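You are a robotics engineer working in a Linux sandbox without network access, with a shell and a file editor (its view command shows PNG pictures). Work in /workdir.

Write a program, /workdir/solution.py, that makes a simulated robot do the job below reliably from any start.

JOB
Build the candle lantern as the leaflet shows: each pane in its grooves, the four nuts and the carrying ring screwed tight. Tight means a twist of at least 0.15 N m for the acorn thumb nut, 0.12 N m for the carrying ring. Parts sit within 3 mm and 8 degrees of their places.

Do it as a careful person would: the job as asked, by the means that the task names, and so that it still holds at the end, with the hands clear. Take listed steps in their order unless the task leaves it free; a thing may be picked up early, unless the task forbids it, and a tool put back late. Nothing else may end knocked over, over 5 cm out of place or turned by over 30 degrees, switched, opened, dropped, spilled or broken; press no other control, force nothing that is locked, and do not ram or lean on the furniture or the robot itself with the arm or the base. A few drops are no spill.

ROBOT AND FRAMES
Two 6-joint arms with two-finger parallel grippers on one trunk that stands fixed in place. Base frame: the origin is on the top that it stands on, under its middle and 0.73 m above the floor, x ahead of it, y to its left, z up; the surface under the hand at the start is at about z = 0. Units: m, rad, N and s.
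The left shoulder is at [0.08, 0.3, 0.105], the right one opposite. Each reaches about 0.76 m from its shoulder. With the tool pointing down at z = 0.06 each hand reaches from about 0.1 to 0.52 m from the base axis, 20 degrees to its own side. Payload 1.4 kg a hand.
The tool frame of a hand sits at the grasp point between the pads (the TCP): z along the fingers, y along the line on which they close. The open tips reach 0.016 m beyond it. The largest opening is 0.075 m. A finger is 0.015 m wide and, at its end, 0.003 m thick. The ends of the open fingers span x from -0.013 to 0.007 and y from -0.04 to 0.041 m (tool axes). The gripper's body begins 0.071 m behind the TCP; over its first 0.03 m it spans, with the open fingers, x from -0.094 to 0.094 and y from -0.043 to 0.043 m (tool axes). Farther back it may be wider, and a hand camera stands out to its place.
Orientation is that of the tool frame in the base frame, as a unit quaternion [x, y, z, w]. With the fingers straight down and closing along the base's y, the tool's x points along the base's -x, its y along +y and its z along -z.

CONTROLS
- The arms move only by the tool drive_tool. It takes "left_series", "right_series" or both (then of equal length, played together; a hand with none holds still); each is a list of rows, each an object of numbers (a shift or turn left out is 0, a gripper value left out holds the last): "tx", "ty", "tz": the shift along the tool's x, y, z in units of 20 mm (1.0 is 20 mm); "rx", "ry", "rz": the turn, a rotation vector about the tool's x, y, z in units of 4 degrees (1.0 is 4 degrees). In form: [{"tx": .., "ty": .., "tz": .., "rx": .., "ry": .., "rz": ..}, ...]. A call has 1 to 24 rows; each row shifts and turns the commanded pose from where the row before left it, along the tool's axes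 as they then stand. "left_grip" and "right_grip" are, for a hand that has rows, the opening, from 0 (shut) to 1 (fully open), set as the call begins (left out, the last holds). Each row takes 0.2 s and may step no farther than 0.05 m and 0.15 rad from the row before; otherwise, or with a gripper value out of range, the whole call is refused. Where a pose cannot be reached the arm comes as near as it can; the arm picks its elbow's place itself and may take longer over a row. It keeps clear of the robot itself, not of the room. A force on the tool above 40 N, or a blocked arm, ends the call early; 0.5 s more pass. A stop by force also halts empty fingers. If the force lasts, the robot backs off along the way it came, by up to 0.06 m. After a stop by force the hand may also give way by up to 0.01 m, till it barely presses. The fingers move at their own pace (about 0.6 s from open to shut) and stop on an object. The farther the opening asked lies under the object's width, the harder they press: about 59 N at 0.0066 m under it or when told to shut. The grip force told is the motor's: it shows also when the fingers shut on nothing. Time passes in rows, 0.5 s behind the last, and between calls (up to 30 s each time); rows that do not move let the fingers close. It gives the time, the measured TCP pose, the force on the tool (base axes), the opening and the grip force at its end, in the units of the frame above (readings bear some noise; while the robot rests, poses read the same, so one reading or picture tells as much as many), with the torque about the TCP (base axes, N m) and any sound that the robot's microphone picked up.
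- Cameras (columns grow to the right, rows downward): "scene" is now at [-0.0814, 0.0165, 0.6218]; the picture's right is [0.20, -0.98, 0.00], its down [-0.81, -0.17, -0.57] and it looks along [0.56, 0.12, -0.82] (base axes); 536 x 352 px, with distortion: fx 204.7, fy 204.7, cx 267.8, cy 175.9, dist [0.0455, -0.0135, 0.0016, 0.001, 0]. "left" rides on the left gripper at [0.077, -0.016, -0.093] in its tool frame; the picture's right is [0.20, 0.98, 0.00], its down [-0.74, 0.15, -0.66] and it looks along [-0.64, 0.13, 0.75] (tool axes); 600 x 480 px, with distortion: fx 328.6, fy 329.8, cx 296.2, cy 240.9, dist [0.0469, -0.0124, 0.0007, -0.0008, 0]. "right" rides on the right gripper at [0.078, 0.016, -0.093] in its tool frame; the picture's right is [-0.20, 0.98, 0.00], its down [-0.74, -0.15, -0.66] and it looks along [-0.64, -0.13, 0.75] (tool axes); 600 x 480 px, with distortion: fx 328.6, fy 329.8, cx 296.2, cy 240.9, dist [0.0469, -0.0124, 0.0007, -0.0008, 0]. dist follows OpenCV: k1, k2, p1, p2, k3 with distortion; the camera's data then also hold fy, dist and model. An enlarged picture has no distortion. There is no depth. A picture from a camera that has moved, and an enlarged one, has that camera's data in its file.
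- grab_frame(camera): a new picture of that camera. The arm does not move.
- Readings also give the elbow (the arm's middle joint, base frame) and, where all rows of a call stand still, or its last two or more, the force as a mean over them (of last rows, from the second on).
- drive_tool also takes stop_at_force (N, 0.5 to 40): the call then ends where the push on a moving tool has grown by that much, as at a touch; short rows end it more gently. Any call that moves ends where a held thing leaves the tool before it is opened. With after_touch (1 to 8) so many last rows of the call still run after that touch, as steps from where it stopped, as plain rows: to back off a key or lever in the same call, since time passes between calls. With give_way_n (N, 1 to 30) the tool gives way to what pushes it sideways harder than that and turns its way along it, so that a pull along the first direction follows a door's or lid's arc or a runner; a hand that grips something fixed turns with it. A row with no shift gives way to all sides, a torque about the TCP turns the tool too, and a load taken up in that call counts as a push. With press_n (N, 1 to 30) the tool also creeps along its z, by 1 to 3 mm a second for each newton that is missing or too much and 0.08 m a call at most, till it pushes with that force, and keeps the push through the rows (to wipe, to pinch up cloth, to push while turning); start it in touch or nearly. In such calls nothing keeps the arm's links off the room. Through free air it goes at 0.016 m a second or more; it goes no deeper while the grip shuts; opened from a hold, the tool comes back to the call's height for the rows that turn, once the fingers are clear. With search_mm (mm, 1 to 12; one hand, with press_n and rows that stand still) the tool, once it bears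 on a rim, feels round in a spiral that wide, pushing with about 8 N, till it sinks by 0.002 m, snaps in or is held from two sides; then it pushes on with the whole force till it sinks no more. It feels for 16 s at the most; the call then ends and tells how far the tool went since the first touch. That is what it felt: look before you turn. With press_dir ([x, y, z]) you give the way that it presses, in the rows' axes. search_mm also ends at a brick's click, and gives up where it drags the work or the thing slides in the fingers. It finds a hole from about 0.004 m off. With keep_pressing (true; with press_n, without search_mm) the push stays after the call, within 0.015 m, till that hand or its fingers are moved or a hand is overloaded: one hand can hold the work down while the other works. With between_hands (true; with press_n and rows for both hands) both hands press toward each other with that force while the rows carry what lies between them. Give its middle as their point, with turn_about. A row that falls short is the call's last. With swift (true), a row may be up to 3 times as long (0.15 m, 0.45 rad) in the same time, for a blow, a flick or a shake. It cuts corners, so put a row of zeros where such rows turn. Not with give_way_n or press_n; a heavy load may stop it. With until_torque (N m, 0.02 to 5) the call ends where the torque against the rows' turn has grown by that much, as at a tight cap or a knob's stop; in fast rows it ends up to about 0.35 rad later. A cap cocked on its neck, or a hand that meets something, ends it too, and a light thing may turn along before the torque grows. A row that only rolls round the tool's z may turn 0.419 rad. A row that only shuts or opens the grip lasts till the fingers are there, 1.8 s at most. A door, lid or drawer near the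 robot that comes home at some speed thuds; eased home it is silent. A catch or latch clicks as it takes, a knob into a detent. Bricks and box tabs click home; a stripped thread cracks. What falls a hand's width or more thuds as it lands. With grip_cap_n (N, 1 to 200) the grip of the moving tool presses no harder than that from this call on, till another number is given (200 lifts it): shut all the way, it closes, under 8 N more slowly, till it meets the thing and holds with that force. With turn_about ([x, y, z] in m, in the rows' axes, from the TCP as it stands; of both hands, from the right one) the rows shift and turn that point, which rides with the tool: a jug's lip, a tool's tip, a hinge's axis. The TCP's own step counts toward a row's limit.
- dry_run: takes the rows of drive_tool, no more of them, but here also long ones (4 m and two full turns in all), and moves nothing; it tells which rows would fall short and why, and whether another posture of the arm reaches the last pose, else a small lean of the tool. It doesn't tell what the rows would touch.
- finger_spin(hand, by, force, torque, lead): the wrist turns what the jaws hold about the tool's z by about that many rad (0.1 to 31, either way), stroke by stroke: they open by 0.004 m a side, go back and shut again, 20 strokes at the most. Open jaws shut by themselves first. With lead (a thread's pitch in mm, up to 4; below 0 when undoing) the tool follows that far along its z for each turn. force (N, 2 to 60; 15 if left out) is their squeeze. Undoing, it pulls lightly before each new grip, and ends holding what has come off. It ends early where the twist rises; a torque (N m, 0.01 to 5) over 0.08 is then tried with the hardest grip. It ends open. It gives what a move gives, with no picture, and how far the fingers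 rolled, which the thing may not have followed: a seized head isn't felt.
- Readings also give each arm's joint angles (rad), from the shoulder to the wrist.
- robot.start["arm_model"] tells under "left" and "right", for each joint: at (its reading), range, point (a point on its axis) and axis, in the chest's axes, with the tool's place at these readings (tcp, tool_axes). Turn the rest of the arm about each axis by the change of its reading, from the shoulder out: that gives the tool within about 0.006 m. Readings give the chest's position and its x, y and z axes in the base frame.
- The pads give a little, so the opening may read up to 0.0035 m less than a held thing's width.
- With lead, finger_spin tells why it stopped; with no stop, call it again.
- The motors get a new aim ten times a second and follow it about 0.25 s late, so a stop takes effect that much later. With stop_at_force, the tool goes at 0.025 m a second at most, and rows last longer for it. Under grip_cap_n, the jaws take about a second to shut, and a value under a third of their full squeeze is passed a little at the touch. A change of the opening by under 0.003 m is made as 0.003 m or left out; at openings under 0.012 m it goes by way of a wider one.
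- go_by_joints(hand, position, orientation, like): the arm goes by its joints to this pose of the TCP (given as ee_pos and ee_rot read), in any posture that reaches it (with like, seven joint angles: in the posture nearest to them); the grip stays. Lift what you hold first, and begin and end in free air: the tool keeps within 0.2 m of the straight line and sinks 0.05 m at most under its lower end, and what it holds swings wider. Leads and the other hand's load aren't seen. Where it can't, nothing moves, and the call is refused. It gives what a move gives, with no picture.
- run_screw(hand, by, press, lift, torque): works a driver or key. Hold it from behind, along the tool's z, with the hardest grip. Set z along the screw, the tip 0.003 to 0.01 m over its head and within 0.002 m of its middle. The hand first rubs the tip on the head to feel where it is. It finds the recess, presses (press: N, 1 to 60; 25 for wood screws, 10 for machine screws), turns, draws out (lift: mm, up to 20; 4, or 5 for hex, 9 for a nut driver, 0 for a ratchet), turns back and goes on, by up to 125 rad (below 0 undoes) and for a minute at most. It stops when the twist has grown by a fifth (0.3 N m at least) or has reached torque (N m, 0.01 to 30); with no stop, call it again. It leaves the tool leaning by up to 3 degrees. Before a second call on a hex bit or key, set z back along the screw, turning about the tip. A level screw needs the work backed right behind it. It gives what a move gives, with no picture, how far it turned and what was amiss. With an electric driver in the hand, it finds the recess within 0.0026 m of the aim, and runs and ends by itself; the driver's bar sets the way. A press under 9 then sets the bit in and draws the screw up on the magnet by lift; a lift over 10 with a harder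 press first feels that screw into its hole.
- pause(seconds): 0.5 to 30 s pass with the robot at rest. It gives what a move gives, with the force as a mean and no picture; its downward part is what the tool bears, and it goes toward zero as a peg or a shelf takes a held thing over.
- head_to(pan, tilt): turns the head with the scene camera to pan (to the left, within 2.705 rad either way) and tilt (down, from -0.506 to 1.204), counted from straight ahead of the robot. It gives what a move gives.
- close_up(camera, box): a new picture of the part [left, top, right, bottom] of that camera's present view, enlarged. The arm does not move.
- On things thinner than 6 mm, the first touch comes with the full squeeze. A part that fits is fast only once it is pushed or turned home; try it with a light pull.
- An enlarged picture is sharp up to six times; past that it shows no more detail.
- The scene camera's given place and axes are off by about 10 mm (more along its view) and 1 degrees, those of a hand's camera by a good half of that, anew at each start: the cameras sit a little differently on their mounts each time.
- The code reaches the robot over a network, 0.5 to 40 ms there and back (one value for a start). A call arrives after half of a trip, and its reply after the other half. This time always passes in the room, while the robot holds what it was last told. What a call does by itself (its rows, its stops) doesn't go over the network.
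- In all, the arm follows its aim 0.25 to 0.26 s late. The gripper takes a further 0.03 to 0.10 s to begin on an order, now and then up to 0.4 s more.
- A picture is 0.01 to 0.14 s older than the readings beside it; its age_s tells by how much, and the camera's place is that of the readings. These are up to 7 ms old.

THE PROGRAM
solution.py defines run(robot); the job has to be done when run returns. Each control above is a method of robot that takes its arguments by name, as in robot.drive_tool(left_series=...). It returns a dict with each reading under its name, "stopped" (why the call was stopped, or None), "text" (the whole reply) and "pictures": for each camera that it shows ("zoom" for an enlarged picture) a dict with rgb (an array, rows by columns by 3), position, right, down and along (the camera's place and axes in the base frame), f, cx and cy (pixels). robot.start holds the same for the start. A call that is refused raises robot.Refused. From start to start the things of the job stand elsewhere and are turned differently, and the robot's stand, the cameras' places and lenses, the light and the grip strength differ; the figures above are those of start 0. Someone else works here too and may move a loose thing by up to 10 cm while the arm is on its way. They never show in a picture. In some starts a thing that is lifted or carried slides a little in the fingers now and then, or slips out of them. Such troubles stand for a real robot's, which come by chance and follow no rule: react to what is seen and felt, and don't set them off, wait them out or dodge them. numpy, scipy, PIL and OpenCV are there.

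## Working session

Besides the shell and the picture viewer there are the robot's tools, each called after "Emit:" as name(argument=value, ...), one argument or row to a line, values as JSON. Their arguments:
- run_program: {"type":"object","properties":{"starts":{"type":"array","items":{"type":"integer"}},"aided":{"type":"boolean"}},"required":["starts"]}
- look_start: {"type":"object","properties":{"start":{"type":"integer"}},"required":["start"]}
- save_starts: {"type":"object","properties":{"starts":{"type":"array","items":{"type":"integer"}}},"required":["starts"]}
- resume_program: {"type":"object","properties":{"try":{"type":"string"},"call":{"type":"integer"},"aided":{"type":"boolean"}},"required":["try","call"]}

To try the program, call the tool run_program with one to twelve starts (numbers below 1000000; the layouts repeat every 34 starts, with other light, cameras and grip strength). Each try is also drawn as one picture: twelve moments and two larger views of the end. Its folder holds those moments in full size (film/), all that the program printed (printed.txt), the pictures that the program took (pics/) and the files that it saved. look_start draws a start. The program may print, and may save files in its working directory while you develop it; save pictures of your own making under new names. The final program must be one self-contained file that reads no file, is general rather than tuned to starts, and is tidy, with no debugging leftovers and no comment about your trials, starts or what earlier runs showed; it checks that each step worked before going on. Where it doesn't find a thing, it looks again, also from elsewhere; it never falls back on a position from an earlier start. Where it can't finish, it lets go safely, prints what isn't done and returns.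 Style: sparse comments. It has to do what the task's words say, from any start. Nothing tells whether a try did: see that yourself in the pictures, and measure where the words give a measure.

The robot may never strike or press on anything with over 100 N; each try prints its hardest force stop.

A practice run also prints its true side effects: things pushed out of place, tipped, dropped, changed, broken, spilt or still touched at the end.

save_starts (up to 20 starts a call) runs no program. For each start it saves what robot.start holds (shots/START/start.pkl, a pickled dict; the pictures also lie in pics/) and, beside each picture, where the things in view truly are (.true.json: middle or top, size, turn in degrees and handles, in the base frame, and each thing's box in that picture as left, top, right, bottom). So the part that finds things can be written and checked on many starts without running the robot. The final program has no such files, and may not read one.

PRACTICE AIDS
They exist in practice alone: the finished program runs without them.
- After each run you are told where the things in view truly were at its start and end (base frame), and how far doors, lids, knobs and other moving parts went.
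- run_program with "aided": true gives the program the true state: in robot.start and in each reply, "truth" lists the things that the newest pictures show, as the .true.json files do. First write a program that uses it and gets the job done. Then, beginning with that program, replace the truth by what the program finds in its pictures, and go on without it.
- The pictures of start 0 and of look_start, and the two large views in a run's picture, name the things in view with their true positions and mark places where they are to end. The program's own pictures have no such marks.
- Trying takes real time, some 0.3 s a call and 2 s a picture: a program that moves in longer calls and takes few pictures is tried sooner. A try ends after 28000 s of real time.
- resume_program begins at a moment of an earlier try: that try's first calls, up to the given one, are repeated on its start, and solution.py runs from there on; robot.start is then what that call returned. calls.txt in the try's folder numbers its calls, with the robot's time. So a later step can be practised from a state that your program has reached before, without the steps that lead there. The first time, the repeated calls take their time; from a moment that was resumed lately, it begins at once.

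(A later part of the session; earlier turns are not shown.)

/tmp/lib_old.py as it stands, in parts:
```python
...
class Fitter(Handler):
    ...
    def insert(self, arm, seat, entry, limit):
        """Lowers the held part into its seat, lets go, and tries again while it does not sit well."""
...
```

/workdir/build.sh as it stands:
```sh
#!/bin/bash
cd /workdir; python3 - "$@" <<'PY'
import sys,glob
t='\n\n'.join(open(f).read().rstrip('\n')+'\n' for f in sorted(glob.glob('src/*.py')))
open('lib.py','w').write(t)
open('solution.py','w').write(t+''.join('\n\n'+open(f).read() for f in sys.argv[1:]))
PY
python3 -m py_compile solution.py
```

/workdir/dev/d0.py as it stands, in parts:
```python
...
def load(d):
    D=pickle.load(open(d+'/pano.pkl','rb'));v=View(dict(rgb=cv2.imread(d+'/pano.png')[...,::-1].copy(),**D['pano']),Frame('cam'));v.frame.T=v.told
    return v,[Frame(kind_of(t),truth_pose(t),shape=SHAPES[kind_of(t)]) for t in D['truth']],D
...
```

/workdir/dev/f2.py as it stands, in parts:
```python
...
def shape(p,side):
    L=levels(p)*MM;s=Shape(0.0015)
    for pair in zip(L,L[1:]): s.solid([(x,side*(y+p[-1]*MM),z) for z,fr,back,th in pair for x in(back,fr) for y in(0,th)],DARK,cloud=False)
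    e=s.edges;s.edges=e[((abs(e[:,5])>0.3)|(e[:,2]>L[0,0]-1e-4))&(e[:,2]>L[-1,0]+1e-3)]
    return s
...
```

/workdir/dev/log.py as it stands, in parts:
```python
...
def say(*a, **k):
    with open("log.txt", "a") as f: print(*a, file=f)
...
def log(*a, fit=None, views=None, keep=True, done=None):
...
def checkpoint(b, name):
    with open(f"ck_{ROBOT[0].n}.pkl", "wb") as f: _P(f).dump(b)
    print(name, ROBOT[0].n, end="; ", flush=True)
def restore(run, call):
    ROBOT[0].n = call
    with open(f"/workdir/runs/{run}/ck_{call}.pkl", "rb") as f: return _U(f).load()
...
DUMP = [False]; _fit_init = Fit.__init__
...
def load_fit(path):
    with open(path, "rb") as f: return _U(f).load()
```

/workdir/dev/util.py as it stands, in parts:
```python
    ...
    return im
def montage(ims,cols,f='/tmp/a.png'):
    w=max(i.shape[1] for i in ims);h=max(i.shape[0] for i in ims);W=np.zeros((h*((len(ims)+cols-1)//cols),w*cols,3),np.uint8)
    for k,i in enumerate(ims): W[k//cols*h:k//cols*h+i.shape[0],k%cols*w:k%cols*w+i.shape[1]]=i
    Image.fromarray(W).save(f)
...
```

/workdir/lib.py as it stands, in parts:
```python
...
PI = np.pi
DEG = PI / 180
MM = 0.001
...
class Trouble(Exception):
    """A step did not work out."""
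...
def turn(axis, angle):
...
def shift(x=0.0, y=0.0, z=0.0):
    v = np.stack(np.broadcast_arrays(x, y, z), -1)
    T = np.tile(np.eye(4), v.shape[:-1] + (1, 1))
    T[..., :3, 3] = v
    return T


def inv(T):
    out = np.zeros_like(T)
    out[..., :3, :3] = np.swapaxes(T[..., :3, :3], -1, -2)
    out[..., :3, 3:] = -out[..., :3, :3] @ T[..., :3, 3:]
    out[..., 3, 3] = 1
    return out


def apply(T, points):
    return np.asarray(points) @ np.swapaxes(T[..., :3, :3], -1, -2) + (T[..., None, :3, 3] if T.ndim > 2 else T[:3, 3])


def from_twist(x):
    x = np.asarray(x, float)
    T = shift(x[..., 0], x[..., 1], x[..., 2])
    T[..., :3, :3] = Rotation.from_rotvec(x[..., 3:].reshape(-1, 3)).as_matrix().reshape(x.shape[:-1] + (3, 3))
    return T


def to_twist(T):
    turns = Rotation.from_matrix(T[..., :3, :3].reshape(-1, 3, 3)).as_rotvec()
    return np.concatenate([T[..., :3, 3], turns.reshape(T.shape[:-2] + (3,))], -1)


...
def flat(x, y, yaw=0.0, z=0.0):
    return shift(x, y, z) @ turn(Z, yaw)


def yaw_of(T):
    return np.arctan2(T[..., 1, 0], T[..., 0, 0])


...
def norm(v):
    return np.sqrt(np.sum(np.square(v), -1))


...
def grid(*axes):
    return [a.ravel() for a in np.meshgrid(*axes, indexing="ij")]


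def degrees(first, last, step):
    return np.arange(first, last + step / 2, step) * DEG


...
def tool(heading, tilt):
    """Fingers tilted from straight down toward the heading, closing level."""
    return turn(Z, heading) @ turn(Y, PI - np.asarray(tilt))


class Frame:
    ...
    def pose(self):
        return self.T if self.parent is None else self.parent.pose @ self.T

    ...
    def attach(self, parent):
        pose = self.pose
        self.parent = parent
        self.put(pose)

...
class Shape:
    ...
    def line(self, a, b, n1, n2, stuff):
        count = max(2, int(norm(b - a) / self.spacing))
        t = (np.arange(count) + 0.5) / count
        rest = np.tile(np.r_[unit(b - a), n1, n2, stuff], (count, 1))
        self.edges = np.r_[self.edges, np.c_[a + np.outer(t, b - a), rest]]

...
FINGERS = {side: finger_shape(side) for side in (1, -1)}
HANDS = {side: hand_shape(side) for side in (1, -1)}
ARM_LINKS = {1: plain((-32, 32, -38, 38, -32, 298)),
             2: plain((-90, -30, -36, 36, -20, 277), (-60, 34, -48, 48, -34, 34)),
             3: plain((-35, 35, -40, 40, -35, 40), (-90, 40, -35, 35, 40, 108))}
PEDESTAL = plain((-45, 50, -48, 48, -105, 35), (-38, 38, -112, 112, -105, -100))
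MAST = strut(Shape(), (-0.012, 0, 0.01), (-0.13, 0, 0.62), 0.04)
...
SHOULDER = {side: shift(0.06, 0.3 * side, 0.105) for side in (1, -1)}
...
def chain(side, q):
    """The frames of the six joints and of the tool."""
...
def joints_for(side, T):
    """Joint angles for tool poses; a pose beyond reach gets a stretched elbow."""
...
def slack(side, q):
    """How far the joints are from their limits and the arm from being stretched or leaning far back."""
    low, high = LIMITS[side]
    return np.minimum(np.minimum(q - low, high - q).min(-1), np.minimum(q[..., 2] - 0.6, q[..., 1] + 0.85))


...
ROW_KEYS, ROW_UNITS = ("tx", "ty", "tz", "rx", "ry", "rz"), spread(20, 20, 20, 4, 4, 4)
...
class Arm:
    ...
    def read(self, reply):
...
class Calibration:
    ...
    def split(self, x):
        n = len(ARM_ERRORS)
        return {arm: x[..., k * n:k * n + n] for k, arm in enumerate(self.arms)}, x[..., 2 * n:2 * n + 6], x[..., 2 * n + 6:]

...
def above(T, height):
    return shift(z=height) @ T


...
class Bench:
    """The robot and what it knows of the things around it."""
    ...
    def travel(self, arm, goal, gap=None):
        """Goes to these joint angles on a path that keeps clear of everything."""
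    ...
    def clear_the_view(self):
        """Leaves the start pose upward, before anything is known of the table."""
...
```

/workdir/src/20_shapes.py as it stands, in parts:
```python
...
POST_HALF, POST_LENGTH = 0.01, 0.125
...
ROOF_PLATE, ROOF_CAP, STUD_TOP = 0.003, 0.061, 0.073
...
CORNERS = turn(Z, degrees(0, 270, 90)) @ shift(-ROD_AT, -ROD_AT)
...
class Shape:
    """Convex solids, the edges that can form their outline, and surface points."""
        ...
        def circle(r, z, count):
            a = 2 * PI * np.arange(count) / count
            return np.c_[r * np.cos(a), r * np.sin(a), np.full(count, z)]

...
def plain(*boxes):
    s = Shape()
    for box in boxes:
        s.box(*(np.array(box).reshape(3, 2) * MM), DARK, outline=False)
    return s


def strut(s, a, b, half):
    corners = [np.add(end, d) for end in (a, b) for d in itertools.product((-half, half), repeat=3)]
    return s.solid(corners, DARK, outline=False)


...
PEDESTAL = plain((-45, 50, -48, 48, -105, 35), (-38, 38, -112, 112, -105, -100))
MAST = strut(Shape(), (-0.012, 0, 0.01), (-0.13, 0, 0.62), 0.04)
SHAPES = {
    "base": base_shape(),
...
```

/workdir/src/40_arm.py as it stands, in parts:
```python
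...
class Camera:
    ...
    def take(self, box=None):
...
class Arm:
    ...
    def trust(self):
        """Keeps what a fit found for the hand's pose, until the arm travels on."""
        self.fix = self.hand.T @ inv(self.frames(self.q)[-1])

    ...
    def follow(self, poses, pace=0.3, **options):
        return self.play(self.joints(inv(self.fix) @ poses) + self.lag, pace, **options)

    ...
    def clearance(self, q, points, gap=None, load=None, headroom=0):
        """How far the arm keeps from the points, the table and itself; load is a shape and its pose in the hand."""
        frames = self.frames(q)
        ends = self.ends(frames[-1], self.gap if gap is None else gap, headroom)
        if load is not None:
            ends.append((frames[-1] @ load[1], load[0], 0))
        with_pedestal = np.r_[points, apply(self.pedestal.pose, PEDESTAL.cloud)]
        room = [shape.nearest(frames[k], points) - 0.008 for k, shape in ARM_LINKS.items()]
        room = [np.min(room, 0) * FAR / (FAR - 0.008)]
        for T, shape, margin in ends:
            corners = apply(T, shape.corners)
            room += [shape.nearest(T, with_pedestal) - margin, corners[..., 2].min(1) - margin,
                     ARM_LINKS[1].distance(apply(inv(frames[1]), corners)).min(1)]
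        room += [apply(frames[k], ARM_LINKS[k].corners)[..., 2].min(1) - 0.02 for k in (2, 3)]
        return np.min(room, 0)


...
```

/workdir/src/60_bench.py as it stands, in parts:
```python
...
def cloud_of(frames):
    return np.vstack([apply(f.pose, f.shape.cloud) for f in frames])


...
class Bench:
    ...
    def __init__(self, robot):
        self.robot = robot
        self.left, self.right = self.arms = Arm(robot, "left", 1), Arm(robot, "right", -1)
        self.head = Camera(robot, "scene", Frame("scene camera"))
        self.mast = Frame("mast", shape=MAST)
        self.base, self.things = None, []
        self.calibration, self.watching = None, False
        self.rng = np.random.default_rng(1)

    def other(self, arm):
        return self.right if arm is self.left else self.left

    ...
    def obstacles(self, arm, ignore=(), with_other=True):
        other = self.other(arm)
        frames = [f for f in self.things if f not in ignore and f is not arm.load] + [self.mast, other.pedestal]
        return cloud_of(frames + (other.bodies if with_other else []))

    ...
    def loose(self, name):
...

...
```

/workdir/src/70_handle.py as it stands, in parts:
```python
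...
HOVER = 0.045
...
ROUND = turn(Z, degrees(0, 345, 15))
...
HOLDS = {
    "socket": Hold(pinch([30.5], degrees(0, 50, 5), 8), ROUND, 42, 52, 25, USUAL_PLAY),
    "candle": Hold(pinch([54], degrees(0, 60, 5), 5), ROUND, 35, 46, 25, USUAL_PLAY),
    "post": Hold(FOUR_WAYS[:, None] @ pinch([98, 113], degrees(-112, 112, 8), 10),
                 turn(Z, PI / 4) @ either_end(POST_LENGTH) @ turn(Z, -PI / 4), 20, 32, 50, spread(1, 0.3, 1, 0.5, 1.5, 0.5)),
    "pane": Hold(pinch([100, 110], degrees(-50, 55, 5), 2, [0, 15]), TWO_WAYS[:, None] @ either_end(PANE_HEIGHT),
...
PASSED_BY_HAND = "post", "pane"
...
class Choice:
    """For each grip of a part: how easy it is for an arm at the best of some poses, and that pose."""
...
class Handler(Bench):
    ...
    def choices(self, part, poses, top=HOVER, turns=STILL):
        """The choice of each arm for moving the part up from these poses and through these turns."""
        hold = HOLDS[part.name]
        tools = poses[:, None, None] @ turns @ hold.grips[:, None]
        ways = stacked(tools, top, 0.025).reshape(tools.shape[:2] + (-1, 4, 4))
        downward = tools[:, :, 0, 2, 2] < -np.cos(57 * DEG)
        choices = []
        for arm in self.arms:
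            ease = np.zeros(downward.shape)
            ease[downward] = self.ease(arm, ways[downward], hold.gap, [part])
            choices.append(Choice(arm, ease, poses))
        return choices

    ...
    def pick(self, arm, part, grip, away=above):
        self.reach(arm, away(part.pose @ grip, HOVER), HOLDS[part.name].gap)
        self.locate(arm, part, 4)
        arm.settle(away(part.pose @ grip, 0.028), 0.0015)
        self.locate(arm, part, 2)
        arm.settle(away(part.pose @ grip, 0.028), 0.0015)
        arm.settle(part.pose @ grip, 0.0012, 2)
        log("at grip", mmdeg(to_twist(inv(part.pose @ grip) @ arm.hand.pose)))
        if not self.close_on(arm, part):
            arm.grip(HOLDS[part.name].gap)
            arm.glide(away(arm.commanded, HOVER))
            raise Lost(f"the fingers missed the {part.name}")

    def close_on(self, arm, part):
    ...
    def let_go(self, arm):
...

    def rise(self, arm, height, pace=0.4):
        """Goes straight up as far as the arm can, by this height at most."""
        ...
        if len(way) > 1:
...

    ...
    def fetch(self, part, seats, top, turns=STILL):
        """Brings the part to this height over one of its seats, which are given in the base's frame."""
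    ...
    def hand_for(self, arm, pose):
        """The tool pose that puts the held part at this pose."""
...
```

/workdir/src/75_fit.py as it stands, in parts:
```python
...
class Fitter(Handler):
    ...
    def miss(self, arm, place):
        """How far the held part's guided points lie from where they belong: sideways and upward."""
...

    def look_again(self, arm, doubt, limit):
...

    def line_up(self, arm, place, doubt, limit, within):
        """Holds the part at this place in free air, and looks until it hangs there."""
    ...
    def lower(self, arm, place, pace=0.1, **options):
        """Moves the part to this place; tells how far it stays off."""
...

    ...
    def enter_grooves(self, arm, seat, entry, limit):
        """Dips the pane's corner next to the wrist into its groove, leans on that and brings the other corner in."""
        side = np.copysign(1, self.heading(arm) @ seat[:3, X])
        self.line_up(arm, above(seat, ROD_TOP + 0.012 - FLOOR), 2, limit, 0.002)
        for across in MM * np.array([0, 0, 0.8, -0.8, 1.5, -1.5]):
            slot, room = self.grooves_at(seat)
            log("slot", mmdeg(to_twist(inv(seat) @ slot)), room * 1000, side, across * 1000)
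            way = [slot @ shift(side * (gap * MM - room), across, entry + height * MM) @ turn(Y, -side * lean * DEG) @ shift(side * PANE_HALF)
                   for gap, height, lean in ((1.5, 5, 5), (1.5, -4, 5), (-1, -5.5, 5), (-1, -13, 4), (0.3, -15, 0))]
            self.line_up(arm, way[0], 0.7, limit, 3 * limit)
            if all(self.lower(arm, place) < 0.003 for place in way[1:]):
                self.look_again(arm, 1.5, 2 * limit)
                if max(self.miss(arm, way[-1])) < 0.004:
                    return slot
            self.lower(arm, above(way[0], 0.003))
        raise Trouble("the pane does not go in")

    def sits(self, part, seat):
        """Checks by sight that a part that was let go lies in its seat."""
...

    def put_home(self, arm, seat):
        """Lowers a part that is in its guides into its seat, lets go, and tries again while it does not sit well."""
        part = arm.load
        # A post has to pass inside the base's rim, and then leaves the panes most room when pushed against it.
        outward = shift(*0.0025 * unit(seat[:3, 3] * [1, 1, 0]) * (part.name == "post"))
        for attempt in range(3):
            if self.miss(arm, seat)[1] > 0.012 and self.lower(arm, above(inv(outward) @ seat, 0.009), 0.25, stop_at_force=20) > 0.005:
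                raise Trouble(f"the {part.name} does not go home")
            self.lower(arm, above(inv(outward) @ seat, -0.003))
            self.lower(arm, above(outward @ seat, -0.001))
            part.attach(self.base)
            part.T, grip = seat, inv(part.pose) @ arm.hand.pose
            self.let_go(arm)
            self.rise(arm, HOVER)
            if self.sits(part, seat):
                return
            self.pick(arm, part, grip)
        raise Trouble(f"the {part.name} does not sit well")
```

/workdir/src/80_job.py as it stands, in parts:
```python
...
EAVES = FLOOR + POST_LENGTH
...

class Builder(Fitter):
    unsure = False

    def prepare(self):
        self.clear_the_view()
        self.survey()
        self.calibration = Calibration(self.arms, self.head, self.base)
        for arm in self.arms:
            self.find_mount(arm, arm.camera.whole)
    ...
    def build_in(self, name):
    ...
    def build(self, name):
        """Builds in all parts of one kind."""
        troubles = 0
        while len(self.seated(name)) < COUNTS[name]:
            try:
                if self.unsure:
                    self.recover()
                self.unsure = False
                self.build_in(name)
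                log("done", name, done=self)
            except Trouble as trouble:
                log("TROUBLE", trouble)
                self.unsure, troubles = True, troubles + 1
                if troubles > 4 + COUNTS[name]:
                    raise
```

```bash
cd /workdir && cat > dev/c1.py <<'EOF'
import sys, re, pickle; sys.path.insert(0, ".")
exec(open("lib.py").read()); np.set_printoptions(precision=0, suppress=True, linewidth=200)
data = pickle.load(open("runs/034_start10/dry.pkl", "rb"))
def dense(shape):
    out = []
    for h in shape.hulls:
        hull = ConvexHull(h)
        for a, b, c in h[hull.simplices]:
            n = int(max(norm(b - a), norm(c - a)) / 0.005) + 2
            s, t = grid(np.linspace(0, 1, n), np.linspace(0, 1, n))
            out.append((a + np.outer(s, b - a) + np.outer(t, c - a))[s + t < 1.001])
    return np.unique((np.vstack(out) / 0.002).round() * 0.002, axis=0)
from scipy.spatial import cKDTree
D = {id(s): dense(s) for s in [*HANDS.values(), *FINGERS.values(), *ARM_LINKS.values()]}
def parts(side, q, gap):
    F = chain(side, q); H = apply(F[-1], D[id(HANDS[side])]); loc = D[id(HANDS[side])]
    return dict(F=np.vstack([apply(F[-1] @ shift(y=s * gap / 2), D[id(FINGERS[s])]) for s in (1, -1)]), H=H[loc[:, 0] < 0.01], C=H[loc[:, 0] > 0.06],
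                L=np.vstack([apply(F[k], D[id(s)]) for k, s in ARM_LINKS.items()]))
def dist(a, b):
    return {i + j: cKDTree(a[i]).query(b[j], distance_upper_bound=0.099)[0].min() for i in a for j in b}
ok, bad = [], []
for ql, qr, text in data:
    m = re.search(r"\(row (\d+): the arm would meet the other arm; short by ([\d.]+)", text)
    A = parts(1, ql, 0.02)
    if m and int(m[1]) > 8:
        k = int(m[1]) - 8; f = float(m[2]) / 0.01
        d = dist(A, parts(-1, qr[k] + min(f, 1.5) * (qr[k - 1] - qr[k]), 0.032))
        print(k, m[2], " ".join(f"{n}:{v * 1000:.0f}" for n, v in sorted(d.items(), key=lambda i: i[1])[:4] if v < 1))
    elif "every" in text: ok.append(dist(A, parts(-1, qr[-1], 0.032)))
    else: print(text[:150])
for n in ok[0]: print("ok", n, np.sort([min(o[n], 0.099) for o in ok])[:8] * 1000)
EOF
python3 dev/c1.py
```

```text
5 0.01 LC:1 HC:39 FF:47 HF:59
7 0.005 CH:0 HF:0 FF:0 LC:0
16 0.013 CH:0 HF:0 HH:0 FF:0
4 0.005 LC:0 HC:21 FF:28 HF:37
13 0.01 CH:0 CL:0 FF:6 HF:10
3 0.008 LF:0 LH:5 FF:28 HF:29
5 0.008 LF:0 CF:0 LH:0 HH:6
left hand would fall short: row 7, 8, 9, 10 (row 7: the arm would meet the other arm; short by 0.017 m and 0.052 rad; another posture of the arm reach
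10 0.006 HF:0 FF:0 HH:1 LH:2
left hand would fall short: row 5 (row 5: the arm would meet the other arm; short by 0.03 m and 0.122 rad; another posture of the arm reaches the last
left hand would fall short: row 6, 7, 8, 9, 10 (row 6: the arm would meet the other arm; short by 0.06 m and 0.192 rad; another posture of the arm rea
left hand would fall short: row 6, 7, 8 (row 6: the arm would meet the other arm; short by 0.019 m and 0.052 rad; another posture of the arm reaches t
left hand would fall short: row 6, 7, 8 (row 6: the arm would meet the other arm; short by 0.013 m and 0.052 rad; another posture of the arm reaches t
left hand would fall short: row 6 (row 6: the arm would meet the other arm; short by 0.063 m and 0.157 rad; another posture of the arm reaches the las
left hand would fall short: row 6, 7 (row 6: the arm would meet the other arm; short by 0.006 m and 0.035 rad; another posture of the arm reaches the 
left hand would fall short: row 6, 7 (row 6: the arm would meet the other arm; short by 0.038 m and 0.175 rad; another posture of the arm reaches the 
5 0.01 HF:0 LF:0 FF:0 LH:11
left hand would fall short: row 5 (row 5: the arm would meet the other arm; short by 0.049 m and 0.175 rad; another posture of the arm reaches the las
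4 0.005 HF:0 LF:1 FF:1 LH:7
3 0.01 CF:0 LH:0 LL:1 LF:1
left hand would fall short: row 6, 7 (row 6: the arm would meet the other arm; short by 0.039 m and 0.14 rad; another posture of the arm reaches the l
left hand would fall short: row 7 (row 7: the arm would meet the other arm; short by 0.044 m and 0.157 rad; another posture of the arm reaches the las
12 0.004 LC:0 HC:19 FF:19 HF:33
9 0.009 LF:0 LH:1 FF:5 HF:7
left hand would fall short: row 5, 6, 7 (row 5: the arm would meet the other arm; short by 0.01 m and 0.035 rad; another posture of the arm reaches th
left hand would fall short: row 7, 8 (row 7: the arm would meet the other arm; short by 0.038 m and 0.122 rad; another posture of the arm reaches the 
left hand would fall short: row 6, 7 (row 6: the arm would meet the other arm; short by 0.035 m and 0.122 rad; another posture of the arm reaches the 
13 0.011 FF:0 HF:0 HH:0 LL:1
ok FF [0. 0. 0. 0. 0. 0. 0. 0.]
ok FH [0. 0. 0. 0. 0. 0. 0. 0.]
ok FC [0. 0. 0. 0. 0. 0. 0. 0.]
ok FL [ 0.  1.  4. 10. 13. 16. 19. 20.]
ok HF [0. 0. 1. 1. 1. 1. 1. 1.]
ok HH [0. 0. 0. 0. 0. 1. 1. 1.]
ok HC [0. 0. 0. 0. 0. 0. 0. 1.]
ok HL [ 0.  1.  2. 10. 13. 18. 18. 19.]
ok CF [14. 29. 35. 37. 42. 43. 44. 51.]
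ok CH [13. 24. 26. 31. 33. 34. 34. 36.]
ok CC [ 0.  0.  5. 11. 17. 19. 21. 32.]
ok CL [ 1. 10. 36. 39. 40. 42. 50. 58.]
ok LF [25. 45. 46. 46. 48. 49. 50. 51.]
ok LH [ 0. 28. 41. 43. 47. 50. 52. 54.]
ok LC [14. 17. 27. 28. 34. 35. 42. 45.]
ok LL [ 0. 23. 28. 37. 41. 45. 49. 50.]
```

```bash
cd /workdir && cat > dev/r5.py <<'EOF'
@guarded
def run(robot):
    b = Bench(robot); rng = np.random.default_rng(0); b.clear_the_view()
    L, R = b.arms; data = []
    def rows(arm, qs):
        poses = np.r_[[arm.hand.pose], chain(arm.side, qs)[-1]]
        return [dict(zip(ROW_KEYS, (t / ROW_UNITS).tolist())) for t in to_twist(inv(poses[:-1]) @ poses[1:])]
    b.travel(R, np.array([0.7, 0, 1.3, 1.2, 0, 0]))
    while len(data) < 500:
        x, y, z, h, tilt = rng.uniform((0.0, -0.35, 0.0, -3.14, -0.3), (0.36, 0.35, 0.03, 3.14, 1.0))
        way = above(shift(x, y, z) @ tool(h, tilt), np.linspace(0.12, 0, 13))
        qr = joints_for(-1, way)
        if slack(-1, qr).min() < 0.05 or abs(np.diff(qr, axis=0)).max() > 0.5: continue
        t = np.linspace(0, 1, 12)[1:, None]
        try: r = robot.r.dry_run(right_series=rows(R, np.r_[R.q + t * (qr[0] - R.q), qr]))
        except robot.Refused as e: say("refused", e); continue
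        data.append((L.q, qr, r["text"]))
    pickle.dump(data, open("dry.pkl", "wb"))
EOF
./build.sh dev/log.py dev/r5.py
```

```text
(no output)
```

Emit:
run_program(
  starts=[10],
)

```text
start 10: the program ran to its end; ended at 36 s after 508 calls; force stops 0; side effects: none; picture: runs/035_start10/film.png
truly, at the start (base frame, m): lantern base middle [0.268, -0.002, 0.079], turned -8.0 degrees; candle socket middle [0.192, 0.197, 0.018], turned -44.0 degrees; wax candle middle [0.294, -0.186, 0.032], turned -51.0 degrees; grooved corner post middle [0.424, 0.173, 0.01], turned -105.0 degrees; amber pane middle [0.39, -0.264, 0.067], turned -129.0 degrees; grooved corner post middle [0.338, 0.228, 0.01], turned -93.0 degrees; amber pane middle [0.427, -0.294, 0.067], turned -129.0 degrees; grooved corner post middle [0.277, 0.311, 0.01], turned -91.0 degrees; amber pane middle [0.455, -0.317, 0.067], turned -129.0 degrees; grooved corner post middle [0.231, 0.391, 0.01], turned -121.0 degrees; amber pane middle [0.488, -0.343, 0.067], turned -129.0 degrees; lantern roof middle [0.442, 0.009, 0.037], turned -169.0 degrees; acorn thumb nut middle [0.501, -0.128, 0.015], turned -146.0 degrees; acorn thumb nut middle [0.23, -0.118, 0.015], turned -79.0 degrees; acorn thumb nut middle [0.555, -0.136, 0.015], turned 123.0 degrees; acorn thumb nut middle [0.351, -0.111, 0.015], turned 69.0 degrees
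truly, at the end (base frame, m): lantern base middle [0.268, -0.002, 0.079], turned -8.0 degrees; candle socket middle [0.192, 0.197, 0.018], turned -44.0 degrees; wax candle middle [0.294, -0.186, 0.032], turned -51.0 degrees; grooved corner post middle [0.424, 0.173, 0.01], turned -105.0 degrees; amber pane middle [0.39, -0.264, 0.067], turned -129.0 degrees; grooved corner post middle [0.338, 0.228, 0.01], turned -93.0 degrees; amber pane middle [0.427, -0.294, 0.067], turned -129.0 degrees; grooved corner post middle [0.277, 0.311, 0.01], turned -91.0 degrees; amber pane middle [0.455, -0.317, 0.067], turned -129.0 degrees; grooved corner post middle [0.231, 0.391, 0.01], turned -121.0 degrees; amber pane middle [0.488, -0.343, 0.067], turned -129.0 degrees; lantern roof middle [0.442, 0.009, 0.037], turned -169.0 degrees; acorn thumb nut middle [0.501, -0.128, 0.015], turned -146.0 degrees; acorn thumb nut middle [0.23, -0.118, 0.015], turned -79.0 degrees; acorn thumb nut middle [0.555, -0.136, 0.015], turned 123.0 degrees; acorn thumb nut middle [0.351, -0.111, 0.015], turned 69.0 degrees
```

```bash
cd /workdir && python3 - <<'EOF'
src = open("dev/c1.py").read()
exec(src[:src.index("ok, bad")].replace("034_start10", "035_start10"))
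from collections import Counter
print(Counter(re.sub(r"[\d.]+", "", d[2].split("(")[-1].split(";")[0]) for d in data))
n = 0
for ql, qr, text in data:
    m = re.search(r"\(row (\d+): the arm would meet the robot's body; short by ([\d.]+)", text)
    if m and int(m[1]) > 12 and n < 30:
        n += 1; k = int(m[1]) - 12; q = qr[k] + min(float(m[2]) / 0.01, 1.5) * (qr[k - 1] - qr[k])
        P = parts(-1, q, 0.075); F = chain(-1, q)
        print(k, m[2], "tcp", F[-1][:3, 3] * 1000, "wrist", F[4][:3, 3] * 1000, "low", {n: int(p[:, 2].min() * 1000) for n, p in P.items()}, "axis", [min((int(np.hypot(p[:, 0] - 0.06, p[:, 1] - s).min() * 1000), n) for n, p in P.items()) for s in (0.3,)])
EOF
```

```text
Counter({'every row is in reach': 352, "row : the arm would meet the robot's body": 144, 'row : the arm would meet the other arm': 4})
12 0.012 tcp [112. -10.  39.] wrist [ 97.  -3. 210.] low {'F': 21, 'H': 108, 'C': 109, 'L': 68} axis [(208, 'L')]
8 0.004 tcp [ 146. -211.   47.] wrist [ 171. -197.  216.] low {'F': 30, 'H': 117, 'C': 125, 'L': 61} axis [(431, 'F')]
1 0.01 tcp [  4. -94. 122.] wrist [ 23. -66. 291.] low {'F': 106, 'H': 193, 'C': 204, 'L': 68} axis [(270, 'L')]
8 0.008 tcp [ 111. -161.   74.] wrist [ 124. -173.  245.] low {'F': 56, 'H': 138, 'C': 120, 'L': 61} axis [(371, 'F')]
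10 0.009 tcp [ 60. -73.  56.] wrist [ 30. -85. 225.] low {'F': 39, 'H': 117, 'C': 91, 'L': 66} axis [(288, 'L')]
5 0.01 tcp [ 64. -78.  82.] wrist [ 75.  -5. 237.] low {'F': 65, 'H': 135, 'C': 180, 'L': 68} axis [(209, 'L')]
9 0.009 tcp [152. 264.  42.] wrist [132. 190. 195.] low {'F': 25, 'H': 90, 'C': 41, 'L': 59} axis [(32, 'F')]
7 0.01 tcp [149.  80.  81.] wrist [ 92.  46. 240.] low {'F': 64, 'H': 133, 'C': 89, 'L': 67} axis [(154, 'L')]
11 0.004 tcp [107.  52.  18.] wrist [107.  52. 190.] low {'F': 1, 'H': 85, 'C': 77, 'L': 63} axis [(153, 'L')]
8 0.005 tcp [152. -85.  49.] wrist [113. -66. 215.] low {'F': 31, 'H': 107, 'C': 76, 'L': 71} axis [(269, 'L')]
8 0.01 tcp [ 31. 166.  76.] wrist [ 45. 155. 247.] low {'F': 58, 'H': 140, 'C': 122, 'L': 60} axis [(49, 'L')]
3 0.01 tcp [ 27. -84. 110.] wrist [ -17. -105.  275.] low {'F': 93, 'H': 167, 'C': 132, 'L': 66} axis [(305, 'F')]
2 0.008 tcp [ 65. -21. 138.] wrist [ 52. -23. 309.] low {'F': 120, 'H': 207, 'C': 206, 'L': 72} axis [(231, 'L')]
8 0.004 tcp [  92. -135.   61.] wrist [  93. -138.  233.] low {'F': 43, 'H': 127, 'C': 118, 'L': 61} axis [(337, 'L')]
11 0.01 tcp [124. 134.  50.] wrist [ 95.  39. 190.] low {'F': 34, 'H': 89, 'C': 28, 'L': 67} axis [(132, 'F')]
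4 0.004 tcp [ 51.  51. 107.] wrist [106. -22. 253.] low {'F': 91, 'H': 150, 'C': 94, 'L': 69} axis [(195, 'F')]
3 0.006 tcp [ 198. -331.  102.] wrist [ 178. -324.  273.] low {'F': 85, 'H': 166, 'C': 146, 'L': 59} axis [(540, 'L')]
1 0.006 tcp [ 45. -29. 139.] wrist [ 49. -16. 311.] low {'F': 122, 'H': 208, 'C': 208, 'L': 72} axis [(220, 'L')]
8 0.005 tcp [ 41. -13.  67.] wrist [121. -53. 214.] low {'F': 51, 'H': 110, 'C': 55, 'L': 70} axis [(245, 'F')]
10 0.004 tcp [ 117. -155.   39.] wrist [ 148. -175.  206.] low {'F': 22, 'H': 110, 'C': 122, 'L': 62} axis [(370, 'C')]
7 0.012 tcp [ 16. 193.  72.] wrist [124. 159. 201.] low {'F': 57, 'H': 105, 'C': 37, 'L': 59} axis [(49, 'F')]
8 0.011 tcp [ 11. -66.  66.] wrist [  45. -109.  229.] low {'F': 49, 'H': 121, 'C': 84, 'L': 62} axis [(291, 'F')]
7 0.01 tcp [ 109. -163.   69.] wrist [ 145. -169.  237.] low {'F': 52, 'H': 140, 'C': 152, 'L': 62} axis [(387, 'L')]
9 0.008 tcp [ 82. 114.  41.] wrist [ 60.  91. 210.] low {'F': 24, 'H': 102, 'C': 77, 'L': 62} axis [(99, 'F')]
12 0.004 tcp [ 21. 104.  30.] wrist [ 32.  98. 201.] low {'F': 12, 'H': 95, 'C': 80, 'L': 61} axis [(105, 'L')]
6 0.009 tcp [ 58. -21.  74.] wrist [ 53. -23. 246.] low {'F': 56, 'H': 140, 'C': 129, 'L': 72} axis [(229, 'L')]
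11 0.007 tcp [ 203. -259.   19.] wrist [ 168. -203.  177.] low {'F': 1, 'H': 77, 'C': 114, 'L': 62} axis [(442, 'L')]
8 0.008 tcp [160.  59.  61.] wrist [112.  23. 222.] low {'F': 44, 'H': 115, 'C': 75, 'L': 69} axis [(179, 'L')]
12 0.006 tcp [  16. -143.    9.] wrist [  13. -149.  181.] low {'F': -8, 'H': 75, 'C': 63, 'L': 62} axis [(349, 'L')]
7 0.009 tcp [94. 19. 59.] wrist [ 68.  57. 225.] low {'F': 43, 'H': 130, 'C': 148, 'L': 63} axis [(152, 'L')]
```

```bash
cd /workdir && python3 - <<'EOF'
src = open("dev/c1.py").read()
exec(src[:src.index("ok, bad")].replace("034_start10", "035_start10"))
pts = {k: [] for k in "FHCL"}
for ql, qr, text in data:
    m = re.search(r"\(row (\d+):", text)
    last = int(m[1]) - 14 if m else 12
    for q in qr[:max(0, last + 1)][::-3]:
        for k, p in parts(-1, q, 0.075).items(): pts[k].append(p[(p[:, 2] < 0.25) & (p[:, 0] < 0.25)][::5])
ims = []
for k in "FHC":
    P = np.vstack(pts[k]); im = np.full((200, 100), 0.25)
    i, j = np.clip(((0.5 - P[:, 1]) / 0.005).astype(int), 0, 199), np.clip(((P[:, 0] + 0.15) / 0.005).astype(int), 0, 99)
    np.minimum.at(im, (i, j), P[:, 2])
    im = cv2.resize(cv2.applyColorMap(np.uint8(np.clip(im / 0.25, 0, 1) * 255), cv2.COLORMAP_JET), None, fx=4, fy=4, interpolation=cv2.INTER_NEAREST)[:, :320].copy()
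    for x in (0, 0.1): cv2.line(im, (int((x + 0.15) * 800), 0), (int((x + 0.15) * 800), 800), (255, 255, 255))
    for y in (-0.3, 0, 0.3): cv2.line(im, (0, int((0.5 - y) * 800)), (400, int((0.5 - y) * 800)), (255, 255, 255))
    ims.append(im)
cv2.imwrite("/tmp/a.png", np.hstack(ims))
EOF
```

```text
(no output)
```

View /tmp/a.png

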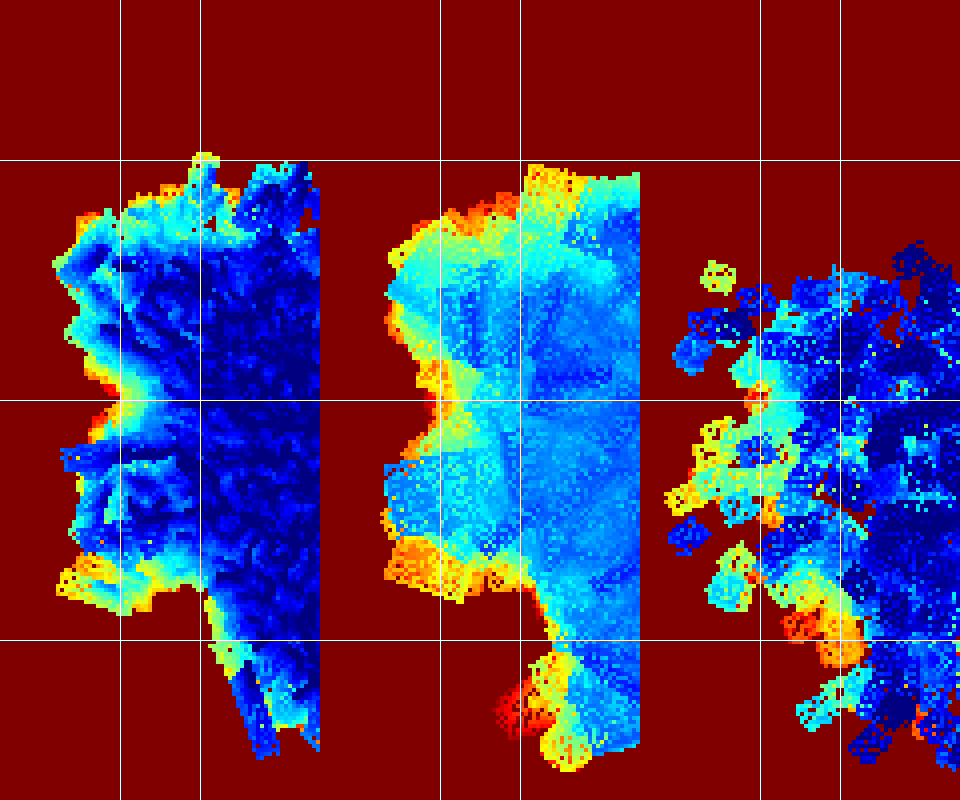

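```bash
cd /workdir && python3 - <<'EOF'
src = open("dev/c1.py").read()
exec(src[:src.index("ok, bad")].replace("034_start10", "035_start10"))
ped = dense(PEDESTAL); B = dict(l=cKDTree(apply(SHOULDER[1], ped)), r=cKDTree(apply(SHOULDER[-1], ped)), m=cKDTree(dense(MAST)))
rows = []
for ql, qr, text in data:
    m = re.search(r"\(row (\d+): the arm would meet the robot's body; short by ([\d.]+)", text)
    if m and int(m[1]) > 12:
        k = int(m[1]) - 12; q = qr[k] + min(float(m[2]) / 0.01, 1.5) * (qr[k - 1] - qr[k])
        P = parts(-1, q, 0.075); F = chain(-1, q); loc = D[id(HANDS[-1])]; P["S"] = apply(F[-1], loc[loc[:, 0] > 0.01])
        d = sorted((round(t.query(P[n])[0].min() * 1000), n + b) for n in "FHS" for b, t in B.items())
        cam = apply(F[-1], [0.083, 0.017, -0.104])
        rows.append((d[0][0], d[0][1], d[1], cam * 1000, apply(F[-1], [0.13, 0.017, -0.13]) * 1000, round(np.arccos(-F[-1][2, 2]) / DEG), round(q[5] / DEG)))
rows.sort(key=lambda r: -r[0])
print([(r[0], r[1]) for r in rows])
for r in rows[:14]: print(*r)
EOF
```

```text
[(37, 'Fr'), (36, 'Sr'), (30, 'Fr'), (30, 'Fm'), (29, 'Sr'), (29, 'Fr'), (29, 'Hr'), (26, 'Fr'), (25, 'Sr'), (22, 'Fr'), (22, 'Fr'), (20, 'Sr'), (19, 'Sm'), (18, 'Fr'), (18, 'Fr'), (18, 'Fr'), (18, 'Hm'), (18, 'Sr'), (17, 'Fm'), (17, 'Sm'), (16, 'Fr'), (15, 'Fr'), (14, 'Fr'), (13, 'Sr'), (12, 'Fm'), (12, 'Sm'), (12, 'Fr'), (10, 'Fr'), (8, 'Sr'), (7, 'Fl'), (7, 'Sr'), (7, 'Fr'), (6, 'Sr'), (6, 'Fl'), (6, 'Sr'), (5, 'Sm'), (4, 'Sm'), (4, 'Sr'), (4, 'Fm'), (4, 'Fm'), (3, 'Sm'), (3, 'Fl'), (3, 'Sm'), (3, 'Fm'), (2, 'Fl'), (2, 'Hm'), (2, 'Fr'), (2, 'Sm'), (1, 'Sr'), (1, 'Fm'), (1, 'Hm'), (1, 'Fm'), (1, 'Fm'), (1, 'Fm'), (1, 'Fm'), (1, 'Sm'), (1, 'Sr'), (1, 'Sr'), (1, 'Sr'), (1, 'Sm'), (1, 'Sm'), (1, 'Fm'), (1, 'Fm'), (1, 'Fl'),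 (1, 'Sm'), (1, 'Hr'), (1, 'Fr'), (1, 'Fr'), (1, 'Fm'), (1, 'Fm'), (1, 'Sm'), (1, 'Fm'), (1, 'Sm'), (1, 'Sm'), (0, 'Fm'), (0, 'Sr'), (0, 'Fm'), (0, 'Fm'), (0, 'Fm'), (0, 'Fl'), (0, 'Sm'), (0, 'Fm'), (0, 'Hm'), (0, 'Fm'), (0, 'Fm'), (0, 'Sm'), (0, 'Fm'), (0, 'Sr'), (0, 'Sm'), (0, 'Hm'), (0, 'Fm'), (0, 'Sm'), (0, 'Fm'), (0, 'Fm'), (0, 'Fl'), (0, 'Sr'), (0, 'Fm'), (0, 'Fm'), (0, 'Fm'), (0, 'Sm'), (0, 'Fm'), (0, 'Hm'), (0, 'Hm'), (0, 'Fm'), (0, 'Sm'), (0, 'Fm'), (0, 'Fm'), (0, 'Fm'), (0, 'Fm'), (0, 'Fr'), (0, 'Sm'), (0, 'Fm'), (0, 'Hm')]
37 Fr (44, 'Fm') [ 160. -167.  147.] [ 213. -167.  156.] 20 -90
36 Sr (75, 'Fm') [ 104. -187.   65.] [  89. -236.   48.] 47 -6
30 Fr (43, 'Hr') [ -28. -202.  132.] [ -71. -232.  145.] 15 51
30 Fm (30, 'Fr') [ -43. -232.  104.] [ -77. -274.  107.] 26 52
29 Sr (68, 'Hr') [  91. -196.   71.] [  51. -228.   55.] 47 13
29 Fr (44, 'Sr') [  51. -283.  204.] [   5. -304.  221.] 11 1
29 Hr (33, 'Sr') [  60. -177.   62.] [   9. -183.   45.] 47 52
26 Fr (50, 'Hr') [ 246. -233.   92.] [ 293. -256.  105.] 14 -101
25 Sr (64, 'Fr') [ 108. -304.  182.] [  62. -314.  208.] 0 -10
22 Fr (34, 'Hr') [ 184. -251.  142.] [ 223. -288.  149.] 21 -73
22 Fr (44, 'Hr') [  26. -131.  170.] [ -22. -122.  193.] 2 67
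20 Sr (58, 'Fr') [  95. -311.  181.] [  44. -325.  193.] 16 -15
19 Sm (45, 'Fl') [68. 12. 52.] [ 53. -35.  33.] 50 7
18 Fr (41, 'Hr') [ 53. -93. 139.] [ 13. -66. 163.] 2 88
```

```bash
cd /workdir && python3 - <<'EOF'
src = open("dev/c1.py").read()
exec(src[:src.index("ok, bad")].replace("034_start10", "035_start10")); exec(open("dev/log.py").read())
views, groups, free, others = load_fit("runs/033_start1/F0296.pkl")
hand = list(free)[1]; q = joints_for(-1, hand.pose); np.set_printoptions(precision=2)
print(hand.pose, q)
P = parts(-1, q, 0.032)
for f in others:
    if f.name in ("pedestal", "mast", "link") : 
        t = cKDTree(apply(f.pose, dense(f.shape))); print(f.name, f.pose[:3, 3], {n: round(t.query(p)[0].min() * 1000) for n, p in P.items()})
print({n: p[:, 2].min() for n, p in P.items()}, P["C"].mean(0))
EOF
```

```text
[[-0.72 -0.27  0.64  0.24]
 [-0.2   0.96  0.18  0.23]
 [-0.67 -0.   -0.74  0.05]
 [ 0.    0.    0.    1.  ]] [1.37 0.95 0.83 0.97 0.63 0.96]
mast [0. 0. 0.] {'F': 220, 'H': 190, 'C': 159, 'L': 67}
link [0.05 0.31 0.1 ] {'F': 92, 'H': 86, 'C': 62, 'L': 74}
link [-0.    0.37  0.36] {'F': 270, 'H': 195, 'C': 277, 'L': 142}
link [-0.15  0.57  0.43] {'F': 510, 'H': 444, 'C': 510, 'L': 391}
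pedestal [0.06 0.3  0.1 ] {'F': 68, 'H': 55, 'C': 29, 'L': 43}
link [ 0.07 -0.28  0.1 ] {'F': 247, 'H': 192, 'C': 253, 'L': 0}
link [ 0.11 -0.06  0.25] {'F': 95, 'H': 0, 'C': 141, 'L': 0}
link [0.16 0.18 0.27] {'F': 40, 'H': 0, 'C': 62, 'L': 1}
pedestal [ 0.06 -0.3   0.1 ] {'F': 383, 'H': 379, 'C': 378, 'L': 1}
{'F': 0.02971531997412036, 'H': 0.09388194486957109, 'C': 0.044431974535932256, 'L': 0.06036027112418668} [0.11 0.21 0.07]
```

```bash
cd /workdir && python3 - <<'EOF'
p='src/20_shapes.py'; s=open(p).read()
s=s.replace('''MAST = strut(Shape(), (-0.012, 0, 0.01), (-0.13, 0, 0.62), 0.04)
''','''# The mast and the pedestal with the margins that the controller keeps from them.
MAST = strut(Shape(), (-0.012, 0, 0.01), (-0.13, 0, 0.62), 0.048)
FENCE = plain((-70, 75, -73, 73, -105, 60), (-60, 60, -135, 135, -105, -75))
''')
open(p,'w').write(s)
p='src/40_arm.py'; s=open(p).read()
s=s.replace("apply(self.pedestal.pose, PEDESTAL.cloud)]","apply(self.pedestal.pose, FENCE.cloud)]")
open(p,'w').write(s)
p='src/60_bench.py'; s=open(p).read()
s=s.replace('''f is not arm.load] + [self.mast, other.pedestal]
        return cloud_of(frames + (other.bodies if with_other else []))''','''f is not arm.load] + [self.mast]
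        return np.r_[cloud_of(frames + (other.bodies if with_other else [])), apply(other.pedestal.pose, FENCE.cloud)]''')
s=s.replace("self.calibration, self.watching = None, False","self.calibration, self.watching = None, False\n        self.variety = 0")
open(p,'w').write(s)
p='src/70_handle.py'; s=open(p).read()
s=s.replace("choices.append(Choice(arm, ease, poses))","choices.append(Choice(arm, ease * (1 - self.variety * self.rng.random(ease.shape) * (ease > 0.4)), poses))")
s=s.replace("        if not self.close_on(arm, part):\n","        if norm((part.pose @ grip - arm.hand.pose)[:3, 3]) > 0.005 or not self.close_on(arm, part):\n")
open(p,'w').write(s)
p='src/75_fit.py'; s=open(p).read()
s=s.replace("self.lower(arm, place) < 0.003 for place in way[1:]","self.lower(arm, place) < 0.0042 for place in way[1:]")
s=s[:s.index("    def put_home(")]+'''    def feel_guides(self, arm, seat):
        """Takes it that the guides hold the part upright over its seat, wherever the hand was thought to be."""
        pose = inv(self.base.pose @ seat) @ arm.load.pose
        arm.hand.T = self.hand_for(arm, self.base.pose @ seat @ flat(0, 0, yaw_of(pose), pose[2, 3]))
        arm.trust()

    def put_home(self, arm, seat):
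        """Lowers a part that is in its guides into its seat, lets go, and tries again while it does not sit well."""
        part = arm.load
        # A post's foot has to pass inside the base's rim, and then leaves the panes most room when pushed against it.
        swing = 0.022 * np.sqrt(0.5) * np.array([0, 0, 0, -1, 1, 0]) * (part.name == "post")
        outward = shift(z=POST_LENGTH) @ from_twist(swing) @ shift(z=-POST_LENGTH)
        for attempt in range(3):
            if part.name in PASSED_BY_HAND:
                if self.lower(arm, above(seat, 0.014), 0.25, stop_at_force=20) > 0.008:
                    raise Trouble(f"the {part.name} does not go home")
                self.feel_guides(arm, seat)
                self.lower(arm, above(seat @ inv(outward), 0.009))
            elif self.miss(arm, seat)[1] > 0.012:
                self.lower(arm, above(seat, 0.005))
            self.lower(arm, above(seat @ inv(outward), -0.003))
            self.lower(arm, above(seat @ outward, -0.001))
            part.attach(self.base)
            part.T, grip = seat, inv(part.pose) @ arm.hand.pose
            self.let_go(arm)
            self.rise(arm, HOVER)
            if self.sits(part, seat):
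                return
            self.pick(arm, part, grip)
        raise Trouble(f"the {part.name} does not sit well")
'''
s=s.replace('''            elif self.miss(arm, seat)[1] > 0.012:
                self.lower(arm, above(seat, 0.005))
''','')
s=s.replace("0.022 * np.sqrt(0.5) *","0.016 *")
open(p,'w').write(s)
p='src/80_job.py'; s=open(p).read()
s=s.replace("self.unsure, troubles = True, troubles + 1","self.unsure, self.variety, troubles = True, 0.5, troubles + 1").replace('''                self.build_in(name)
''','''                self.build_in(name)
                self.variety = 0
''')
open(p,'w').write(s)
EOF
cat > src/77_screw.py <<'EOF'
# -------------------------------------------------------- screwing parts on

HEADINGS = turn(Z, degrees(0, 354, 6))


def longest_run(good):
    """First index and length of the longest run of true values around a circle."""
    lengths = np.cumprod([np.roll(good, -k) for k in range(len(good))], 0).sum(0)
    return lengths.argmax(), lengths.max()


class Screwer(Fitter):
    """Turns the nuts and the ring in strokes about their upright axes."""

    def best_stroke(self, part, seat, travel):
        """The arm, and its poses in the part's frame along the longest clockwise stroke."""
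        hold, plans = HOLDS[part.name], []
        grips = HEADINGS[::-1] @ hold.grips[:, None]
        ways = above(self.base.pose @ seat @ grips[:, :, None], np.array([0, travel, HOVER]))
        for arm in self.arms:
            for poses, ease in zip(grips, self.ease(arm, ways, hold.gap, [part])):
                first, count = longest_run(ease > 0.4)
                log("stroke", arm.name, round(np.arccos(-poses[0, 2, 2]) / DEG), count * 6)
                plans.append((count, arm, np.roll(poses, -first, 0)[:count]))
        return max(plans, key=lambda plan: plan[0])[1:]
EOF
sed -i 's/class Builder(Fitter)/class Builder(Screwer)/' src/80_job.py
cat > dev/r5.py <<'EOF'
def nut_truth(robot, b, seat):
    b.head.take(); p = (b.base.pose @ seat)[:2, 3]
    for t in robot.truth:
        if "nut" in t["name"] and norm(np.array(t["centre"][:2]) - p) < 0.03: return {k: v for k, v in t.items() if k in ("centre", "yaw", "tilt")}
@guarded
def run(robot):
    DUMP[0] = True
    b = restore("033_start10", 681); b.variety = 0
    part = min(b.loose("nut"), key=lambda f: norm(f.pose[:2, 3] - [0.35, -0.11]))
    seats = above(CORNERS[1] @ ROUND, EAVES + ROOF_PLATE)
    arm, seat = b.fetch(part, seats, 0.025, turn(Z, -degrees(0, 90, 30)))
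    b.watching = False
    b.line_up(arm, above(seat, 0.025), 2, 0.0003, 0.008)
    b.line_up(arm, above(seat, 0.016), 0.7, 0.0003, 0.0009)
    checkpoint(b, "hover"); pickle.dump(seat, open("seat.pkl", "wb"))
    for h in (11, 8, 5, 3): b.lower(arm, above(seat, h * MM)); log("truth", h, nut_truth(robot, b, seat))
    b.look_again(arm, 1, 0.001); b.miss(arm, seat)
    arm.follow(b.hand_for(arm, b.base.pose @ above(seat, 0.005) @ turn(Z, -degrees(0, 90, 3))), 0.5)
    log("turned", arm.force, arm.torque, nut_truth(robot, b, seat)); b.miss(arm, seat @ turn(Z, -PI / 2))
    part.attach(b.base); b.let_go(arm); b.rise(arm, HOVER)
    log("free", nut_truth(robot, b, seat)); b.sits(part, seat)
    b.best_stroke(part, seat, 0.011)
    checkpoint(b, "started")
EOF
./build.sh dev/log.py dev/r5.py
```

```text
(no output)
```

Emit:
resume_program(
  try="033_start10",
  call=681,
  aided=true,
)

```text
start 10: the program ran to its end; ended at 948 s after 47 calls; force stops 0; side effects: none; picture: runs/036_start10/film.png
truly, at the start (base frame, m): lantern base middle [0.268, -0.002, 0.079], turned -8.0 degrees; candle socket middle [0.192, 0.197, 0.018], turned -44.0 degrees; wax candle middle [0.294, -0.186, 0.032], turned -51.0 degrees; grooved corner post middle [0.424, 0.173, 0.01], turned -105.0 degrees; amber pane middle [0.39, -0.264, 0.067], turned -129.0 degrees; grooved corner post middle [0.338, 0.228, 0.01], turned -93.0 degrees; amber pane middle [0.427, -0.294, 0.067], turned -129.0 degrees; grooved corner post middle [0.277, 0.311, 0.01], turned -91.0 degrees; amber pane middle [0.455, -0.317, 0.067], turned -129.0 degrees; grooved corner post middle [0.231, 0.391, 0.01], turned -121.0 degrees; amber pane middle [0.488, -0.343, 0.067],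 turned -129.0 degrees; lantern roof middle [0.442, 0.009, 0.037], turned -169.0 degrees; acorn thumb nut middle [0.501, -0.128, 0.015], turned -146.0 degrees; acorn thumb nut middle [0.23, -0.118, 0.015], turned -79.0 degrees; acorn thumb nut middle [0.555, -0.136, 0.015], turned 123.0 degrees; acorn thumb nut middle [0.351, -0.111, 0.015], turned 69.0 degrees
truly, at the end (base frame, m): lantern base middle [0.268, -0.001, 0.079], turned -8.0 degrees; amber pane middle [0.216, 0.006, 0.08], turned -97.0 degrees; grooved corner post middle [0.223, 0.057, 0.081], turned -8.0 degrees; grooved corner post middle [0.209, -0.046, 0.081], turned -9.0 degrees; lantern roof middle [0.267, 0.0, 0.18], turned 172.0 degrees; acorn thumb nut middle [0.501, -0.128, 0.015], turned -146.0 degrees; acorn thumb nut middle [0.23, -0.118, 0.015], turned -79.0 degrees; acorn thumb nut middle [0.555, -0.136, 0.015], turned 123.0 degrees; acorn thumb nut middle [0.326, 0.043, 0.166], turned -14.0 degrees; carrying ring middle [0.41, -0.121, 0.029], turned 103.0 degrees; lantern leaflet middle [0.684, 0.114, 0.133], turned -96.0 degrees; pane rack middle [0.441, -0.305, 0.015], turned -129.0 degrees
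hover 708; started 728;
```

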